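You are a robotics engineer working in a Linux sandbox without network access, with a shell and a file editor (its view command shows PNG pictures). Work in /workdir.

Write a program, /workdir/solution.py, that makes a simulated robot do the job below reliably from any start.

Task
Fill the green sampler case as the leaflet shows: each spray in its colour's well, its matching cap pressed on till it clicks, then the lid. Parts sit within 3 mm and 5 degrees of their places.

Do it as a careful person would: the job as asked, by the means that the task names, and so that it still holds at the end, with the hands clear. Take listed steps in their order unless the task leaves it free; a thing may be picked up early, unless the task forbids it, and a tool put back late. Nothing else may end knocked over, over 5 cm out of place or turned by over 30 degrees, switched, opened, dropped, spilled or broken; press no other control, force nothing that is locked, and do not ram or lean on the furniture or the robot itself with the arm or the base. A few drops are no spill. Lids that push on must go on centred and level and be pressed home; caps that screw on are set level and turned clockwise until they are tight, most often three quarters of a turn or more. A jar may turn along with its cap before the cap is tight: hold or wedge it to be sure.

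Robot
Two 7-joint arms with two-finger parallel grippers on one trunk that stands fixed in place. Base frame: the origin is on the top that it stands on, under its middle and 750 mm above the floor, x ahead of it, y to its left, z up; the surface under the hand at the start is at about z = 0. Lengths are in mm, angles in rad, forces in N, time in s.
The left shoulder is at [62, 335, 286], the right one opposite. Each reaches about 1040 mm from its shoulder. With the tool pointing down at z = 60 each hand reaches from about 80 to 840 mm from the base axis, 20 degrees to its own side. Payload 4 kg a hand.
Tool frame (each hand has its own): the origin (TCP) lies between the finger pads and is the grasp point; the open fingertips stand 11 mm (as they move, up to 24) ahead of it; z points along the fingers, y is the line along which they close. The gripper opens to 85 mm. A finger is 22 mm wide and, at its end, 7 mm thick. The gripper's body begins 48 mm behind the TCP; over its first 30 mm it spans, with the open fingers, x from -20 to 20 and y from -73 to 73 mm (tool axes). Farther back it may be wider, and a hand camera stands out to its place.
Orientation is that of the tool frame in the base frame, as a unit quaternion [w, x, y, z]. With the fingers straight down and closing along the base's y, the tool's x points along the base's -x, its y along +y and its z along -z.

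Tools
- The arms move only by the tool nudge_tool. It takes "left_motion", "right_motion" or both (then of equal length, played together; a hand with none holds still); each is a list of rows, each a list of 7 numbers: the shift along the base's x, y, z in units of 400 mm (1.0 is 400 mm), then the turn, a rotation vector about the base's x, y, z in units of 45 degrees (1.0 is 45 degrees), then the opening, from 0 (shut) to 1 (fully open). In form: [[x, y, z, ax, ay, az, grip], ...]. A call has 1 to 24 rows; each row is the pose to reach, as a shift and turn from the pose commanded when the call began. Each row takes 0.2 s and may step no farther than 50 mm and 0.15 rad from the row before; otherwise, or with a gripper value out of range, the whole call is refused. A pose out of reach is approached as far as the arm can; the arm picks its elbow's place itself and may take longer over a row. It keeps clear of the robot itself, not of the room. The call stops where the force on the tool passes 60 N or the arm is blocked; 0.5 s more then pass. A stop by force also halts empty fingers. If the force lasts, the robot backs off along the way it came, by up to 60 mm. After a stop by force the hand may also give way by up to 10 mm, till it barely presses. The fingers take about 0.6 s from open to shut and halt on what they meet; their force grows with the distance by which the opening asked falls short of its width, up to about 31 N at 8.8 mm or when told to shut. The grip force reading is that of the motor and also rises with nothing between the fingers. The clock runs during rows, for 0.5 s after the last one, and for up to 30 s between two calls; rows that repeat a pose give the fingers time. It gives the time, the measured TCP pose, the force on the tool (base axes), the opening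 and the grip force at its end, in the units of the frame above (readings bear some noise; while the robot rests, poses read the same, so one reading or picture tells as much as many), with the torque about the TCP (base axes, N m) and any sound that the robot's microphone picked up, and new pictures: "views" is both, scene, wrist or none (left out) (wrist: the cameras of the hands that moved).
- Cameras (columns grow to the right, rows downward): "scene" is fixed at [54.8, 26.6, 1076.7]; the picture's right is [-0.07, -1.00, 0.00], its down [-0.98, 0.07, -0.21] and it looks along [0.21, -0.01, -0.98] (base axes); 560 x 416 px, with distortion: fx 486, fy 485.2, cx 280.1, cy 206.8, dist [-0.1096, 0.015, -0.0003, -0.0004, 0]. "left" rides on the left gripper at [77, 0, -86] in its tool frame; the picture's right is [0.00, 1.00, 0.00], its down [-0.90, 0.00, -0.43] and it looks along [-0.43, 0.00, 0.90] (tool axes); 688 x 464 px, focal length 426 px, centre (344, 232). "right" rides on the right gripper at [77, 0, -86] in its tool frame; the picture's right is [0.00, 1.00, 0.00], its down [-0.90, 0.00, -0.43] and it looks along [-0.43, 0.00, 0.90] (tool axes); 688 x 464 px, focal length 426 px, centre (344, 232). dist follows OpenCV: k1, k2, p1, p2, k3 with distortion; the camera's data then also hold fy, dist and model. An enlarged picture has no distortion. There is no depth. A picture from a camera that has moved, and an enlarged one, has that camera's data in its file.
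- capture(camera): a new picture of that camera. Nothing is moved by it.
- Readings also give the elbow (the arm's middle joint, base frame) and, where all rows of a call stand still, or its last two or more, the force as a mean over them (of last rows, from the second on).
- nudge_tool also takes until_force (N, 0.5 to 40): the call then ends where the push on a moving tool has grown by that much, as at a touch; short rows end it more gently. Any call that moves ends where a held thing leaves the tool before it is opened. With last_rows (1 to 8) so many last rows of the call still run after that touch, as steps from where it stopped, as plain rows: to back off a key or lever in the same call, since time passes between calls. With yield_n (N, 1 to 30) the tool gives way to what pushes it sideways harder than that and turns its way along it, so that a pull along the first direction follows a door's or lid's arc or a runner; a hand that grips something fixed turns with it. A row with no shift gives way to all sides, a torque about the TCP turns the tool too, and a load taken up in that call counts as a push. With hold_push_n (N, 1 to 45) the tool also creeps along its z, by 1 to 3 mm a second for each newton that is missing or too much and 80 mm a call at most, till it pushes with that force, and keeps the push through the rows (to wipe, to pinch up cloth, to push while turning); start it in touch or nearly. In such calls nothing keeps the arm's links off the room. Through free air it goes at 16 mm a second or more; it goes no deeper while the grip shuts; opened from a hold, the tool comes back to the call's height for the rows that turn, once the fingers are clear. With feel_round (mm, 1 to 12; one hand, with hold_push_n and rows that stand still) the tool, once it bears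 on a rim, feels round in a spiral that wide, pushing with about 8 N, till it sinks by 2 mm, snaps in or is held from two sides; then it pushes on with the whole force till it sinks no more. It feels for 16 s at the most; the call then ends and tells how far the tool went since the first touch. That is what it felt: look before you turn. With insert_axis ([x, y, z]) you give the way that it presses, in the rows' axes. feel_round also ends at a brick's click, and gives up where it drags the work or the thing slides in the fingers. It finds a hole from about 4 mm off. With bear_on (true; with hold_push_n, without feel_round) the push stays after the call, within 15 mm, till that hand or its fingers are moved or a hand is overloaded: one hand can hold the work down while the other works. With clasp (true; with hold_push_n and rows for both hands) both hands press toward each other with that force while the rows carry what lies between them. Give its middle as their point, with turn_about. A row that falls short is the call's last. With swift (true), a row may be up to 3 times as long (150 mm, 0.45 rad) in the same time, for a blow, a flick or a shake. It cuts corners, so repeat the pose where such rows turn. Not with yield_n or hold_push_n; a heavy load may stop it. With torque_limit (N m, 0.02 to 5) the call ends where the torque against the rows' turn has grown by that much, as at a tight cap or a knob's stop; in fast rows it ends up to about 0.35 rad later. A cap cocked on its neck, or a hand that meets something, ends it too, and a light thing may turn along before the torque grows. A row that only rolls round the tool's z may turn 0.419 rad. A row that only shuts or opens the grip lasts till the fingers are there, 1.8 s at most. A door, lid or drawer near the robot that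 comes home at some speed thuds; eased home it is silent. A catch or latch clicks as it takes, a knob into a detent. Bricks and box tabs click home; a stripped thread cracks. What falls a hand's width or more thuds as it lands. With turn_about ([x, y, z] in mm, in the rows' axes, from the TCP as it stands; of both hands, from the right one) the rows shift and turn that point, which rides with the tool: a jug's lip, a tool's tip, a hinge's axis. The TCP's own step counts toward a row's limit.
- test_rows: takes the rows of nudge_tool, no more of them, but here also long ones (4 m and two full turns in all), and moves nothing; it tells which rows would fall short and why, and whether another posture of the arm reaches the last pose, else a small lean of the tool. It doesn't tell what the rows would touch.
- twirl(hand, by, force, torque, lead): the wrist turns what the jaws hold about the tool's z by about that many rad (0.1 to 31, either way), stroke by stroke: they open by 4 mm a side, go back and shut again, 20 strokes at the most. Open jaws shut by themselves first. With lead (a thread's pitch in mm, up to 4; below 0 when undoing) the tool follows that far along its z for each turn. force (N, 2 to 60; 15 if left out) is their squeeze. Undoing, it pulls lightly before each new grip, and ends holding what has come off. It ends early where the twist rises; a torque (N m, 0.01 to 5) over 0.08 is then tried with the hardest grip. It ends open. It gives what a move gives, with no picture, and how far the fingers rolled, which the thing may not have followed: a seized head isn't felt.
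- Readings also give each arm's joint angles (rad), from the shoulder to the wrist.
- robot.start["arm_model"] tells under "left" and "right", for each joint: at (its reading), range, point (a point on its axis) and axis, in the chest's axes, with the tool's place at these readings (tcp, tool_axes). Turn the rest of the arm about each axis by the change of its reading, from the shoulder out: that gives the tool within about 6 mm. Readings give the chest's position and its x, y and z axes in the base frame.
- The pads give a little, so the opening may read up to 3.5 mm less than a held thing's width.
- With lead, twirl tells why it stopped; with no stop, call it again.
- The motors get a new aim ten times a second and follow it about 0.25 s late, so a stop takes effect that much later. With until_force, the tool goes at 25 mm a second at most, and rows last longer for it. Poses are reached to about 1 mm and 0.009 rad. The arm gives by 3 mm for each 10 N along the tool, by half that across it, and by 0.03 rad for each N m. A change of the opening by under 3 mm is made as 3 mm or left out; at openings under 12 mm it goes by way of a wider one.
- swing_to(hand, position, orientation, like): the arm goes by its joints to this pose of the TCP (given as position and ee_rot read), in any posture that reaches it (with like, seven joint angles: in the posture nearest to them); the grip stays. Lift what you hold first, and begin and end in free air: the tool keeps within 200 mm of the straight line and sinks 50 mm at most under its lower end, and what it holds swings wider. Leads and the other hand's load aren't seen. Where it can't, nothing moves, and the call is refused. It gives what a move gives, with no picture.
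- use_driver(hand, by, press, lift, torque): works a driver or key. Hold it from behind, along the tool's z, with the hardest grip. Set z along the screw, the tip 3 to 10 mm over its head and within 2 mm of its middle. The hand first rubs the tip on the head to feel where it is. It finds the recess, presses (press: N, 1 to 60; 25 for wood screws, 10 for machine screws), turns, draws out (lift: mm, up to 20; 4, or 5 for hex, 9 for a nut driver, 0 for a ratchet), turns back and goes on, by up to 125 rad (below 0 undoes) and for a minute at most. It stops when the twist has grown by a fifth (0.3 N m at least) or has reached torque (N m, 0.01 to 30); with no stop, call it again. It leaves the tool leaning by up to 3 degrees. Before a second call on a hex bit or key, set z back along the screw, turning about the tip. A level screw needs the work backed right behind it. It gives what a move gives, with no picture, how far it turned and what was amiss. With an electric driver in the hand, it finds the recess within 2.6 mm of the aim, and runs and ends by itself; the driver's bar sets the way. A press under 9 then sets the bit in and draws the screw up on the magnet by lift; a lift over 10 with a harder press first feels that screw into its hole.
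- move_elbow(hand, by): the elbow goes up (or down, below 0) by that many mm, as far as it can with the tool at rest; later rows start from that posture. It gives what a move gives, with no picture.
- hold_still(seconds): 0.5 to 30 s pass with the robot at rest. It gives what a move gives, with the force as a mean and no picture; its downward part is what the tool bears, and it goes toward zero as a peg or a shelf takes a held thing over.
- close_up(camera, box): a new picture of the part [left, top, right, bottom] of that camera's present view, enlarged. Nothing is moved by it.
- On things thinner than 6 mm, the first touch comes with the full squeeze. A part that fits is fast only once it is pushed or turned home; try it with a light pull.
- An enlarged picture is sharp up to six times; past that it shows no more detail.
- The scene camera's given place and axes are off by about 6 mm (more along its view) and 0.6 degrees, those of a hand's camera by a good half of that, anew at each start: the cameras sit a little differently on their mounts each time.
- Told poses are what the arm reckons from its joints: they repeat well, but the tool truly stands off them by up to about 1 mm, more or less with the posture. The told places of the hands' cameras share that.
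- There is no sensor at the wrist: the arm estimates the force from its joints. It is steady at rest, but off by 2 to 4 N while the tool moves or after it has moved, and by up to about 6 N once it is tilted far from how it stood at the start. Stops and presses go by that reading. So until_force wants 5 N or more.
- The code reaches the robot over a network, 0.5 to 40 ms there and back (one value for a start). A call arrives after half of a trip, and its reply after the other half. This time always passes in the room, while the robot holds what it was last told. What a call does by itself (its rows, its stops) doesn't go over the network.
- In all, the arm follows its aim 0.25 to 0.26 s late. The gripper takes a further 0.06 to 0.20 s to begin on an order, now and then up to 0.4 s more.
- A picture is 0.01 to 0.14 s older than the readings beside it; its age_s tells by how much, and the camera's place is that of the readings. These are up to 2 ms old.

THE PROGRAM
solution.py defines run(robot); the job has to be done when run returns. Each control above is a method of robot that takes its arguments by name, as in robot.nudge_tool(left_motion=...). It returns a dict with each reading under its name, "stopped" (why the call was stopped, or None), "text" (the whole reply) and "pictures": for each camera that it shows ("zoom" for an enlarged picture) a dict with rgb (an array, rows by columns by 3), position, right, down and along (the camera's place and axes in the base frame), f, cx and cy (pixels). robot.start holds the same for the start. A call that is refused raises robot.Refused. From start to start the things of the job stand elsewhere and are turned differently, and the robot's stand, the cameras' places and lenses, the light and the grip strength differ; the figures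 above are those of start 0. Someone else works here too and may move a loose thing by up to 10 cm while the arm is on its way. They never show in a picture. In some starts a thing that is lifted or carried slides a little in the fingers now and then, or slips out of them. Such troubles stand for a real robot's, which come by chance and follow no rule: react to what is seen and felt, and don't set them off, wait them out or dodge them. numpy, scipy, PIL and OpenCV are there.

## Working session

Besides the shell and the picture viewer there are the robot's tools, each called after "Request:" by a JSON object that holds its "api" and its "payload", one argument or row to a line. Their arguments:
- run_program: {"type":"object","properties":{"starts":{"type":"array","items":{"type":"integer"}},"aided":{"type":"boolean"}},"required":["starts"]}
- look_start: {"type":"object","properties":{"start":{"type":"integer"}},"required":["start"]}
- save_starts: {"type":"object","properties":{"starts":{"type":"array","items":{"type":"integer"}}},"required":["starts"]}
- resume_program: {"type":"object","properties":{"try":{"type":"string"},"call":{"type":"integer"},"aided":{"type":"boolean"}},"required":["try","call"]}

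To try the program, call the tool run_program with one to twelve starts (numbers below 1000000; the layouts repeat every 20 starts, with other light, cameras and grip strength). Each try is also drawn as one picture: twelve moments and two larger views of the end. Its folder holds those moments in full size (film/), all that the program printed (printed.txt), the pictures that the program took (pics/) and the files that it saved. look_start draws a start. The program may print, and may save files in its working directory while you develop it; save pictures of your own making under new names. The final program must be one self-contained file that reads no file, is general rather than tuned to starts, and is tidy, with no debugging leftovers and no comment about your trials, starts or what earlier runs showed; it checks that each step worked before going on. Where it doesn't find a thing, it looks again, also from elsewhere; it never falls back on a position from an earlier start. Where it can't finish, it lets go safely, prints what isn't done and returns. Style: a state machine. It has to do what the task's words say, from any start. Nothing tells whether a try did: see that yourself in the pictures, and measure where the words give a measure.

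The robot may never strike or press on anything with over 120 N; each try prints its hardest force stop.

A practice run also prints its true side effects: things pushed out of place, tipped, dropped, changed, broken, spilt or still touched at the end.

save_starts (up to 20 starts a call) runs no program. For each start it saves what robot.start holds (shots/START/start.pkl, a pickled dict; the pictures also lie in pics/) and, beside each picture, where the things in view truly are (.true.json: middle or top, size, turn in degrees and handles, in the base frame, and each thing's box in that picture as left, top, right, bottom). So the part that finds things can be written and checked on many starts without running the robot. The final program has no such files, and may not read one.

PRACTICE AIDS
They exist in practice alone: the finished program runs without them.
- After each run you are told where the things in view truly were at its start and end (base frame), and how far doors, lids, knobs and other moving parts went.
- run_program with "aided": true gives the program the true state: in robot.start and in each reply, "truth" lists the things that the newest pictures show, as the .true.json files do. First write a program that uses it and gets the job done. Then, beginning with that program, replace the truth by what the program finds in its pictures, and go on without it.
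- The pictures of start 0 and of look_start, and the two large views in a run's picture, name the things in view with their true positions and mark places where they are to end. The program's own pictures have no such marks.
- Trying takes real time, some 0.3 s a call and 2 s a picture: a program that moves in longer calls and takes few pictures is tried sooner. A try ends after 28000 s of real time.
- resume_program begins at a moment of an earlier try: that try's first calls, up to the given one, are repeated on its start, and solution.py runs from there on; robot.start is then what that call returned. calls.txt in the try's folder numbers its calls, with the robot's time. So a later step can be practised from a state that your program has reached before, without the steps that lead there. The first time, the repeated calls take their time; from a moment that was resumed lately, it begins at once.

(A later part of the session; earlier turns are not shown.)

Request:
{"api": "run_program", "payload": {
  "starts": [4,5,6,7,8,9,10,11]
}}

```text
start 4: the program ran to its end; ended at 40 s after 16 calls; force stops 0; side effects: none; picture: runs/010_start4/film.png
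truly, at the start (base frame, mm): sampler case middle [280.0, 39.0, 25.0], turned -44.0 degrees; foam insert middle [388.0, 359.0, 32.0], turned -102.0 degrees; sampler lid middle [388.0, -180.0, 44.0], turned -91.0 degrees; yellow sample spray middle [258.0, 214.0, 44.0], turned -91.0 degrees; pink sample spray middle [262.0, 358.0, 44.0], turned -91.0 degrees; purple sample spray middle [257.0, 166.0, 44.0], turned -91.0 degrees; blue sample spray middle [260.0, 310.0, 44.0], turned -91.0 degrees; orange sample spray middle [259.0, 262.0, 44.0], turned -91.0 degrees; yellow spray cap middle [196.0, -208.0, 18.0], turned 175.0 degrees; pink spray cap middle [185.0, -264.0, 18.0], turned -62.0 degrees; purple spray cap middle [303.0, -75.0, 18.0], turned -6.0 degrees; blue spray cap middle [292.0, -269.0, 18.0], turned -25.0 degrees; orange spray cap middle [243.0, -309.0, 9.0], turned -8.0 degrees; sampler leaflet middle [608.0, 41.0, 133.0], turned -95.0 degrees; sampler kit board middle [311.0, 57.0, 11.0], turned -91.0 degrees
truly, at the end (base frame, mm): sampler case middle [280.0, 39.0, 25.0], turned -44.0 degrees; foam insert middle [388.0, 359.0, 32.0], turned -102.0 degrees; sampler lid middle [388.0, -180.0, 44.0], turned -91.0 degrees; yellow sample spray middle [258.0, 214.0, 44.0], turned -91.0 degrees; pink sample spray middle [262.0, 358.0, 44.0], turned -91.0 degrees; purple sample spray middle [257.0, 166.0, 44.0], turned -91.0 degrees; blue sample spray middle [260.0, 310.0, 44.0], turned -91.0 degrees; orange sample spray middle [259.0, 262.0, 44.0], turned -91.0 degrees; yellow spray cap middle [196.0, -208.0, 18.0], turned 175.0 degrees; pink spray cap middle [185.0, -264.0, 18.0], turned -62.0 degrees; purple spray cap middle [303.0, -75.0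, 18.0], turned -6.0 degrees; blue spray cap middle [292.0, -269.0, 18.0], turned -25.0 degrees; orange spray cap middle [243.0, -309.0, 9.0], turned -8.0 degrees; sampler kit board middle [311.0, 57.0, 11.0], turned -91.0 degrees; sampler leaflet middle [608.0, 41.0, 133.0], turned -95.0 degrees
start [array([413.9, 199.2, 262.9]), array([ 411.3, -205.4,  348.5])] [array([-0.17,  0.28, -0.67,  1.75,  0.19,  1.18,  2.59]), array([-0.56,  0.37, -1.27,  1.54,  0.35,  1.49,  2.43])]
left 0 13.1 [-1.45  0.38 -2.44  1.9   0.63  1.32 -1.08]
right 0 12.6 [-1.45  0.38 -2.43  1.9   0.63  1.32 -1.09]
left 1 2.9 [-0.66  0.31 -1.3   1.72  0.3   1.34 -0.7 ]
right 1 2.9 [-0.66  0.3  -1.3   1.72  0.3   1.34 -0.7 ]
left 2 3.2 [-0.76  0.07 -1.09  1.83 -0.07  1.32 -1.27]
right 2 3.1 [-0.78  0.09 -1.12  1.82 -0.06  1.32 -1.29]
[ 76.58   0.02 -85.65] [ 72.02   0.13 -80.92]
[ 76.63  -0.08 -85.43] [ 77.28  -1.38 -85.62]

start 5: the program ran to its end; ended at 35 s after 16 calls; force stops 0; side effects: none; picture: runs/010_start5/film.png
truly, at the start (base frame, mm): sampler case middle [212.0, 40.0, 25.0], turned 170.0 degrees; foam insert middle [320.0, 254.0, 32.0], turned -89.0 degrees; sampler lid middle [418.0, -268.0, 44.0], turned 2.0 degrees; yellow sample spray middle [223.0, 156.0, 44.0], turned -90.0 degrees; pink sample spray middle [223.0, 300.0, 44.0], turned -90.0 degrees; purple sample spray middle [223.0, 108.0, 44.0], turned -90.0 degrees; blue sample spray middle [223.0, 252.0, 44.0], turned -90.0 degrees; orange sample spray middle [223.0, 204.0, 44.0], turned -90.0 degrees; yellow spray cap middle [256.0, -291.0, 17.0], turned 87.0 degrees; pink spray cap middle [133.0, -193.0, 9.0], turned -137.0 degrees; purple spray cap middle [132.0, -354.0,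 8.0], turned -125.0 degrees; blue spray cap middle [311.0, -184.0, 17.0], turned 79.0 degrees; orange spray cap middle [273.0, -221.0, 17.0], turned 45.0 degrees; sampler leaflet middle [555.0, 58.0, 133.0], turned -86.0 degrees; sampler kit board middle [281.0, 0.0, 11.0], turned -90.0 degrees
truly, at the end (base frame, mm): sampler case middle [212.0, 40.0, 25.0], turned 170.0 degrees; foam insert middle [320.0, 254.0, 32.0], turned -89.0 degrees; sampler lid middle [418.0, -268.0, 44.0], turned 2.0 degrees; yellow sample spray middle [223.0, 156.0, 44.0], turned -90.0 degrees; pink sample spray middle [223.0, 300.0, 44.0], turned -90.0 degrees; purple sample spray middle [223.0, 108.0, 44.0], turned -90.0 degrees; blue sample spray middle [223.0, 252.0, 44.0], turned -90.0 degrees; orange sample spray middle [223.0, 204.0, 44.0], turned -90.0 degrees; yellow spray cap middle [256.0, -291.0, 17.0], turned 87.0 degrees; pink spray cap middle [133.0, -193.0, 9.0], turned -137.0 degrees; purple spray cap middle [132.0, -354.0, 8.0], turned -125.0 degrees; blue spray cap middle [311.0, -184.0, 17.0], turned 79.0 degrees; orange spray cap middle [273.0, -221.0, 17.0], turned 45.0 degrees; sampler leaflet middle [555.0, 58.0, 133.0], turned -86.0 degrees; sampler kit board middle [281.0, 0.0, 11.0], turned -90.0 degrees
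start [array([393.6, 238.8, 324.1]), array([ 498.2, -218.3,  254. ])] [array([ 2.27, -0.59,  1.38,  1.73,  0.58,  1.54,  2.19]), array([-0.32,  0.54, -0.91,  1.53,  0.44,  1.28,  2.5 ])]
right 0 13.0 [-1.44  0.38 -2.43  1.9   0.63  1.33 -1.09]
left 0 7.7 [ 1.3  -0.33  0.42  1.92  0.49  1.26 -0.96]
right 1 3.0 [-0.66  0.31 -1.3   1.72  0.3   1.34 -0.7 ]
left 1 2.5 [ 1.23  0.11  0.98  1.78 -0.09  1.3  -0.23]
right 2 3.2 [-0.78  0.09 -1.12  1.82 -0.05  1.32 -1.29]
left 2 3.2 [ 1.27 -0.02  0.99  1.87 -0.12  1.32 -1.2 ]
[ 76.78   0.03 -85.73] [ 77.51  -0.39 -84.32]
[ 76.73  -0.07 -85.99] [ 78.27  -0.06 -89.48]

start 6: the program ran to its end; ended at 39 s after 16 calls; force stops 0; side effects: none; picture: runs/010_start6/film.png
truly, at the start (base frame, mm): sampler case middle [378.0, 52.0, 25.0], turned 93.0 degrees; foam insert middle [406.0, 319.0, 32.0], turned 99.0 degrees; sampler lid middle [384.0, -212.0, 44.0], turned -94.0 degrees; yellow sample spray middle [271.0, 160.0, 44.0], turned -89.0 degrees; pink sample spray middle [269.0, 304.0, 44.0], turned -89.0 degrees; purple sample spray middle [272.0, 112.0, 44.0], turned -89.0 degrees; blue sample spray middle [270.0, 256.0, 44.0], turned -89.0 degrees; orange sample spray middle [270.0, 208.0, 44.0], turned -89.0 degrees; yellow spray cap middle [182.0, -126.0, 8.0], turned -163.0 degrees; pink spray cap middle [326.0, -379.0, 8.0], turned -13.0 degrees; purple spray cap middle [452.0, -319.0, 18.0], turned 90.0 degrees; blue spray cap middle [264.0, -263.0, 18.0], turned -40.0 degrees; orange spray cap middle [391.0, -347.0, 8.0], turned -123.0 degrees; sampler leaflet middle [593.0, 89.0, 133.0], turned -88.0 degrees; sampler kit board middle [332.0, 5.0, 11.0], turned -89.0 degrees
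truly, at the end (base frame, mm): sampler case middle [378.0, 52.0, 25.0], turned 93.0 degrees; foam insert middle [406.0, 319.0, 32.0], turned 99.0 degrees; sampler lid middle [384.0, -212.0, 44.0], turned -94.0 degrees; yellow sample spray middle [271.0, 160.0, 44.0], turned -89.0 degrees; pink sample spray middle [269.0, 304.0, 44.0], turned -89.0 degrees; purple sample spray middle [272.0, 112.0, 44.0], turned -89.0 degrees; blue sample spray middle [270.0, 256.0, 44.0], turned -89.0 degrees; orange sample spray middle [270.0, 208.0, 44.0], turned -89.0 degrees; yellow spray cap middle [182.0, -126.0, 8.0], turned -163.0 degrees; pink spray cap middle [326.0, -379.0, 8.0], turned -13.0 degrees; purple spray cap middle [452.0, -319.0, 18.0], turned 90.0 degrees; blue spray cap middle [264.0, -263.0, 18.0], turned -40.0 degrees; orange spray cap middle [391.0, -347.0, 8.0], turned -123.0 degrees; sampler leaflet middle [593.0, 89.0, 133.0], turned -88.0 degrees; sampler kit board middle [332.0, 5.0, 11.0], turned -89.0 degrees
start [array([434.8, 148.5, 325. ]), array([ 455.1, -297.1,  308.6])] [array([-0.01,  0.32, -0.63,  1.48,  0.19,  1.4 ,  2.51]), array([-0.79,  0.64, -1.51,  1.57,  0.64,  1.53,  2.41])]
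left 0 12.6 [-1.44  0.38 -2.43  1.89  0.63  1.32 -1.08]
right 0 12.5 [-1.45  0.37 -2.43  1.89  0.62  1.32 -1.07]
left 1 2.9 [-0.66  0.3  -1.3   1.73  0.3   1.34 -0.7 ]
right 1 2.9 [-0.66  0.3  -1.31  1.73  0.3   1.34 -0.7 ]
left 2 3.1 [-0.76  0.08 -1.09  1.83 -0.07  1.32 -1.27]
right 2 3.2 [-0.76  0.08 -1.1   1.83 -0.07  1.32 -1.28]
[ 76.71   0.14 -85.96] [ 76.74   0.23 -78.25]
[ 77.     0.03 -85.45] [ 68.56   2.18 -76.98]

start 7: the program ran to its end; ended at 33 s after 16 calls; force stops 0; side effects: none; picture: runs/010_start7/film.png
truly, at the start (base frame, mm): sampler case middle [310.0, 35.0, 25.0], turned -163.0 degrees; foam insert middle [387.0, 332.0, 32.0], turned -3.0 degrees; sampler lid middle [388.0, -180.0, 44.0], turned -94.0 degrees; yellow sample spray middle [272.0, 219.0, 44.0], turned -94.0 degrees; pink sample spray middle [281.0, 363.0, 44.0], turned -94.0 degrees; purple sample spray middle [269.0, 171.0, 44.0], turned -94.0 degrees; blue sample spray middle [278.0, 315.0, 44.0], turned -94.0 degrees; orange sample spray middle [275.0, 267.0, 44.0], turned -94.0 degrees; yellow spray cap middle [218.0, 173.0, 18.0], turned -147.0 degrees; pink spray cap middle [225.0, -316.0, 9.0], turned -115.0 degrees; purple spray cap middle [283.0, -257.0, 18.0], turned -179.0 degrees; blue spray cap middle [208.0, -244.0, 18.0], turned 169.0 degrees; orange spray cap middle [191.0, -56.0, 18.0], turned 85.0 degrees; sampler leaflet middle [608.0, 46.0, 133.0], turned -88.0 degrees; sampler kit board middle [320.0, 60.0, 11.0], turned -94.0 degrees
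truly, at the end (base frame, mm): sampler case middle [310.0, 35.0, 25.0], turned -163.0 degrees; foam insert middle [387.0, 332.0, 32.0], turned -3.0 degrees; sampler lid middle [388.0, -180.0, 44.0], turned -94.0 degrees; yellow sample spray middle [272.0, 219.0, 44.0], turned -94.0 degrees; pink sample spray middle [281.0, 363.0, 44.0], turned -94.0 degrees; purple sample spray middle [269.0, 171.0, 44.0], turned -94.0 degrees; blue sample spray middle [278.0, 315.0, 44.0], turned -94.0 degrees; orange sample spray middle [275.0, 267.0, 44.0], turned -94.0 degrees; yellow spray cap middle [218.0, 173.0, 18.0], turned -147.0 degrees; pink spray cap middle [225.0, -316.0, 9.0], turned -115.0 degrees; purple spray cap middle [283.0, -257.0, 18.0], turned -179.0 degrees; blue spray cap middle [208.0, -244.0, 18.0], turned 169.0 degrees; orange spray cap middle [191.0, -56.0, 18.0], turned 85.0 degrees; sampler kit board middle [320.0, 60.0, 11.0], turned -94.0 degrees; sampler leaflet middle [608.0, 46.0, 133.0], turned -88.0 degrees
start [array([457.5, 293.4, 291.4]), array([452.7, -84.1, 308.5])] [array([ 2.31, -0.82,  1.4 ,  1.66,  0.81,  1.63,  2.21]), array([ 0.3 ,  0.41, -0.4 ,  1.37,  0.16,  1.39,  2.45])]
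right 0 12.5 [-1.42  0.38 -2.42  1.89  0.63  1.33 -1.08]
left 0 7.3 [ 0.89 -0.28  0.17  1.92  0.36  1.19 -0.81]
right 1 2.9 [-0.66  0.3  -1.3   1.73  0.3   1.34 -0.7 ]
left 1 2.3 [ 0.79  0.09  0.48  1.77 -0.04  1.29 -0.3 ]
right 2 3.2 [-0.76  0.08 -1.09  1.82 -0.06  1.32 -1.28]
left 2 3.1 [ 0.77  0.    0.5   1.86 -0.14  1.33 -1.19]
[ 76.78  -0.19 -85.37] [ 81.57   1.12 -86.52]
[ 76.98  -0.   -85.71] [ 75.16   0.62 -78.61]

start 8: the program ran to its end; ended at 40 s after 16 calls; force stops 0; side effects: none; picture: runs/010_start8/film.png
truly, at the start (base frame, mm): sampler case middle [318.0, -37.0, 25.0], turned 77.0 degrees; foam insert middle [322.0, 292.0, 32.0], turned 142.0 degrees; sampler lid middle [361.0, -236.0, 44.0], turned -90.0 degrees; yellow sample spray middle [220.0, 155.0, 44.0], turned -90.0 degrees; pink sample spray middle [219.0, 299.0, 44.0], turned -90.0 degrees; purple sample spray middle [220.0, 107.0, 44.0], turned -90.0 degrees; blue sample spray middle [219.0, 251.0, 44.0], turned -90.0 degrees; orange sample spray middle [220.0, 203.0, 44.0], turned -90.0 degrees; yellow spray cap middle [300.0, 136.0, 18.0], turned -162.0 degrees; pink spray cap middle [273.0, -279.0, 18.0], turned -12.0 degrees; purple spray cap middle [125.0, -289.0, 11.0], turned -156.0 degrees; blue spray cap middle [182.0, -270.0, 18.0], turned 58.0 degrees; orange spray cap middle [198.0, -149.0, 18.0], turned 165.0 degrees; sampler leaflet middle [559.0, -61.0, 133.0], turned -84.0 degrees; sampler kit board middle [278.0, -1.0, 11.0], turned -90.0 degrees
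truly, at the end (base frame, mm): sampler case middle [318.0, -37.0, 25.0], turned 77.0 degrees; foam insert middle [322.0, 292.0, 32.0], turned 142.0 degrees; sampler lid middle [361.0, -236.0, 44.0], turned -90.0 degrees; yellow sample spray middle [220.0, 155.0, 44.0], turned -90.0 degrees; pink sample spray middle [219.0, 299.0, 44.0], turned -90.0 degrees; purple sample spray middle [220.0, 107.0, 44.0], turned -90.0 degrees; blue sample spray middle [219.0, 251.0, 44.0], turned -90.0 degrees; orange sample spray middle [220.0, 203.0, 44.0], turned -90.0 degrees; yellow spray cap middle [300.0, 136.0, 18.0], turned -162.0 degrees; pink spray cap middle [273.0, -279.0, 18.0], turned -12.0 degrees; purple spray cap middle [125.0, -289.0, 11.0], turned -156.0 degrees; blue spray cap middle [182.0, -270.0, 18.0], turned 58.0 degrees; orange spray cap middle [198.0, -149.0, 18.0], turned 165.0 degrees; sampler leaflet middle [559.0, -61.0, 133.0], turned -84.0 degrees; sampler kit board middle [278.0, -1.0, 11.0], turned -90.0 degrees
start [array([423.2, 180.3, 286.4]), array([ 474. , -265.6,  308.2])] [array([-0.14,  0.3 , -0.69,  1.65,  0.2 ,  1.26,  2.55]), array([-0.62,  0.57, -1.3 ,  1.51,  0.56,  1.48,  2.45])]
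left 0 12.9 [-1.45  0.37 -2.43  1.89  0.62  1.32 -1.07]
right 0 12.7 [-1.44  0.38 -2.42  1.89  0.62  1.33 -1.07]
left 1 2.9 [-0.66  0.3  -1.3   1.73  0.3   1.34 -0.69]
right 1 2.9 [-0.66  0.3  -1.3   1.73  0.3   1.34 -0.7 ]
left 2 3.1 [-0.77  0.08 -1.1   1.82 -0.07  1.32 -1.28]
right 2 3.1 [-0.76  0.07 -1.09  1.83 -0.07  1.32 -1.27]
[ 77.05   0.07 -85.57] [ 73.91   0.4  -81.92]
[ 76.86  -0.2  -85.45] [ 75.94  -2.54 -79.66]

start 9: the program ran to its end; ended at 39 s after 16 calls; force stops 0; side effects: none; picture: runs/010_start9/film.png
truly, at the start (base frame, mm): sampler case middle [349.0, 71.0, 25.0], turned 17.0 degrees; foam insert middle [417.0, 360.0, 32.0], turned -165.0 degrees; sampler lid middle [441.0, -132.0, 44.0], turned -93.0 degrees; yellow sample spray middle [274.0, 206.0, 44.0], turned -90.0 degrees; pink sample spray middle [274.0, 350.0, 44.0], turned -90.0 degrees; purple sample spray middle [274.0, 158.0, 44.0], turned -90.0 degrees; blue sample spray middle [274.0, 302.0, 44.0], turned -90.0 degrees; orange sample spray middle [274.0, 254.0, 44.0], turned -90.0 degrees; yellow spray cap middle [345.0, -107.0, 17.0], turned 20.0 degrees; pink spray cap middle [177.0, -250.0, 9.0], turned 145.0 degrees; purple spray cap middle [329.0, -285.0, 18.0], turned 88.0 degrees; blue spray cap middle [207.0, -317.0, 9.0], turned -98.0 degrees; orange spray cap middle [205.0, -169.0, 17.0], turned -40.0 degrees; sampler leaflet middle [599.0, 81.0, 133.0], turned -95.0 degrees; sampler kit board middle [331.0, 50.0, 11.0], turned -90.0 degrees
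truly, at the end (base frame, mm): sampler case middle [349.0, 71.0, 25.0], turned 17.0 degrees; foam insert middle [417.0, 360.0, 32.0], turned -165.0 degrees; sampler lid middle [441.0, -132.0, 44.0], turned -93.0 degrees; yellow sample spray middle [274.0, 206.0, 44.0], turned -90.0 degrees; pink sample spray middle [274.0, 350.0, 44.0], turned -90.0 degrees; purple sample spray middle [274.0, 158.0, 44.0], turned -90.0 degrees; blue sample spray middle [274.0, 302.0, 44.0], turned -90.0 degrees; orange sample spray middle [274.0, 254.0, 44.0], turned -90.0 degrees; yellow spray cap middle [345.0, -107.0, 17.0], turned 20.0 degrees; pink spray cap middle [177.0, -250.0, 9.0], turned 145.0 degrees; purple spray cap middle [329.0, -285.0, 18.0], turned 88.0 degrees; blue spray cap middle [207.0, -317.0, 9.0], turned -98.0 degrees; orange spray cap middle [205.0, -169.0, 17.0], turned -40.0 degrees; sampler kit board middle [331.0, 50.0, 11.0], turned -90.0 degrees; sampler leaflet middle [599.0, 81.0, 133.0], turned -95.0 degrees
start [array([382.4, 255.3, 319.3]), array([453.4, -76.6, 298.8])] [array([-0.88,  0.54, -1.68,  1.73,  0.53,  1.49,  2.27]), array([ 0.35,  0.41, -0.33,  1.38,  0.13,  1.36,  2.46])]
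right 0 12.6 [-1.43  0.38 -2.42  1.89  0.64  1.33 -1.09]
left 0 12.3 [-1.45  0.38 -2.43  1.89  0.62  1.32 -1.08]
right 1 2.9 [-0.66  0.31 -1.3   1.72  0.3   1.34 -0.69]
left 1 2.9 [-0.66  0.3  -1.3   1.73  0.3   1.34 -0.69]
right 2 3.2 [-0.79  0.09 -1.14  1.82 -0.05  1.32 -1.29]
left 2 3.3 [-0.79  0.08 -1.12  1.83 -0.07  1.31 -1.27]
[ 76.83   0.17 -85.67] [ 70.42  -3.06 -79.26]
[ 73.31   0.05 -78.89] [ 77.77  -0.52 -94.22]

start 10: the program crashed; ended at 14 s after 5 calls; force stops 0; side effects: none; picture: runs/010_start10/film.png
truly, at the start (base frame, mm): sampler case middle [252.0, 52.0, 25.0], turned 128.0 degrees; foam insert middle [423.0, 191.0, 32.0], turned 109.0 degrees; sampler lid middle [407.0, -166.0, 44.0], turned -91.0 degrees; yellow sample spray middle [275.0, 228.0, 44.0], turned -91.0 degrees; pink sample spray middle [277.0, 372.0, 44.0], turned -91.0 degrees; purple sample spray middle [274.0, 180.0, 44.0], turned -91.0 degrees; blue sample spray middle [276.0, 324.0, 44.0], turned -91.0 degrees; orange sample spray middle [275.0, 276.0, 44.0], turned -91.0 degrees; yellow spray cap middle [239.0, -142.0, 18.0], turned 18.0 degrees; pink spray cap middle [224.0, -102.0, 18.0], turned -119.0 degrees; purple spray cap middle [308.0, -64.0, 18.0], turned -72.0 degrees; blue spray cap middle [338.0, -235.0, 18.0], turned 9.0 degrees; orange spray cap middle [307.0, -181.0, 18.0], turned 51.0 degrees; sampler leaflet middle [622.0, -43.0, 133.0], turned -92.0 degrees; sampler kit board middle [329.0, 71.0, 11.0], turned -91.0 degrees
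truly, at the end (base frame, mm): sampler case middle [252.0, 52.0, 25.0], turned 128.0 degrees; foam insert middle [423.0, 191.0, 32.0], turned 109.0 degrees; sampler lid middle [407.0, -166.0, 44.0], turned -91.0 degrees; yellow sample spray middle [275.0, 228.0, 44.0], turned -91.0 degrees; pink sample spray middle [277.0, 372.0, 44.0], turned -91.0 degrees; purple sample spray middle [274.0, 180.0, 44.0], turned -91.0 degrees; blue sample spray middle [276.0, 324.0, 44.0], turned -91.0 degrees; orange sample spray middle [275.0, 276.0, 44.0], turned -91.0 degrees; yellow spray cap middle [239.0, -142.0, 18.0], turned 18.0 degrees; pink spray cap middle [224.0, -102.0, 18.0], turned -119.0 degrees; purple spray cap middle [308.0, -64.0, 18.0], turned -72.0 degrees; blue spray cap middle [338.0, -235.0, 18.0], turned 9.0 degrees; orange spray cap middle [307.0, -181.0, 18.0], turned 51.0 degrees; sampler leaflet middle [622.0, -43.0, 133.0], turned -92.0 degrees
start [array([497.1, 392. , 297.8]), array([372.1, -53.1, 341.1])] [array([ 0.5 ,  0.43,  0.97,  1.51, -0.36,  1.39, -2.65]), array([ 0.58,  0.26, -0.19,  1.45,  0.05,  1.44,  2.37])]
right 0 12.4 [-1.43  0.38 -2.43  1.9   0.63  1.33 -1.09]
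Traceback (most recent call last):
  File "solution.py", line 705, in run
    a.travel(level((x,y*a.side,z),180+yaw*a.side)@turn(Y,pitch)@DOWN,sol(a))
    ~~~~~~~~^^^^^^^^^^^^^^^^^^^^^^^^^^^^^^^^^^^^^^^^^^^^^^^^^^^^^^^^^^^^^^^^
  File "solution.py", line 621, in travel
    raise Trouble(f"the {self.name} arm finds no free way")
<run_path>.Trouble: the left arm finds no free way

start 11: the program ran to its end; ended at 39 s after 16 calls; force stops 0; side effects: none; picture: runs/010_start11/film.png
truly, at the start (base frame, mm): sampler case middle [317.0, -2.0, 25.0], turned -56.0 degrees; foam insert middle [324.0, 225.0, 32.0], turned 132.0 degrees; sampler lid middle [335.0, -222.0, 44.0], turned 16.0 degrees; yellow sample spray middle [223.0, 156.0, 44.0], turned -90.0 degrees; pink sample spray middle [223.0, 300.0, 44.0], turned -90.0 degrees; purple sample spray middle [223.0, 108.0, 44.0], turned -90.0 degrees; blue sample spray middle [223.0, 252.0, 44.0], turned -90.0 degrees; orange sample spray middle [223.0, 204.0, 44.0], turned -90.0 degrees; yellow spray cap middle [216.0, -316.0, 18.0], turned 74.0 degrees; pink spray cap middle [186.0, -264.0, 18.0], turned 59.0 degrees; purple spray cap middle [426.0, -297.0, 11.0], turned 12.0 degrees; blue spray cap middle [322.0, -359.0, 9.0], turned -59.0 degrees; orange spray cap middle [221.0, -116.0, 18.0], turned 82.0 degrees; sampler leaflet middle [551.0, -89.0, 133.0], turned -90.0 degrees; sampler kit board middle [281.0, 0.0, 11.0], turned -90.0 degrees
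truly, at the end (base frame, mm): sampler case middle [317.0, -2.0, 25.0], turned -56.0 degrees; foam insert middle [324.0, 225.0, 32.0], turned 132.0 degrees; sampler lid middle [335.0, -222.0, 44.0], turned 16.0 degrees; yellow sample spray middle [223.0, 156.0, 44.0], turned -90.0 degrees; pink sample spray middle [223.0, 300.0, 44.0], turned -90.0 degrees; purple sample spray middle [223.0, 108.0, 44.0], turned -90.0 degrees; blue sample spray middle [223.0, 252.0, 44.0], turned -90.0 degrees; orange sample spray middle [223.0, 204.0, 44.0], turned -90.0 degrees; yellow spray cap middle [216.0, -316.0, 18.0], turned 74.0 degrees; pink spray cap middle [186.0, -264.0, 18.0], turned 59.0 degrees; purple spray cap middle [426.0, -297.0, 11.0], turned 12.0 degrees; blue spray cap middle [322.0, -359.0, 9.0], turned -59.0 degrees; orange spray cap middle [221.0, -116.0, 18.0], turned 82.0 degrees; sampler leaflet middle [551.0, -89.0, 133.0], turned -90.0 degrees; sampler kit board middle [281.0, 0.0, 11.0], turned -90.0 degrees
start [array([425.1, 176.7, 357.1]), array([ 427.7, -168.1,  333.6])] [array([-0.07,  0.25, -0.61,  1.45,  0.15,  1.48,  2.6 ]), array([-0.18,  0.31, -0.81,  1.5 ,  0.23,  1.42,  2.5 ])]
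right 0 12.6 [-1.44  0.38 -2.42  1.89  0.62  1.32 -1.08]
left 0 13.1 [-1.45  0.38 -2.43  1.9   0.62  1.32 -1.08]
right 1 2.9 [-0.66  0.3  -1.3   1.73  0.3   1.34 -0.7 ]
left 1 2.8 [-0.66  0.3  -1.3   1.72  0.3   1.34 -0.69]
right 2 3.2 [-0.76  0.08 -1.09  1.83 -0.07  1.32 -1.27]
left 2 3.1 [-0.75  0.09 -1.09  1.82 -0.06  1.32 -1.28]
[ 77.04  -0.02 -85.21] [ 75.71   0.39 -79.09]
[ 76.74   0.33 -85.81] [ 77.33   2.81 -81.18]
```

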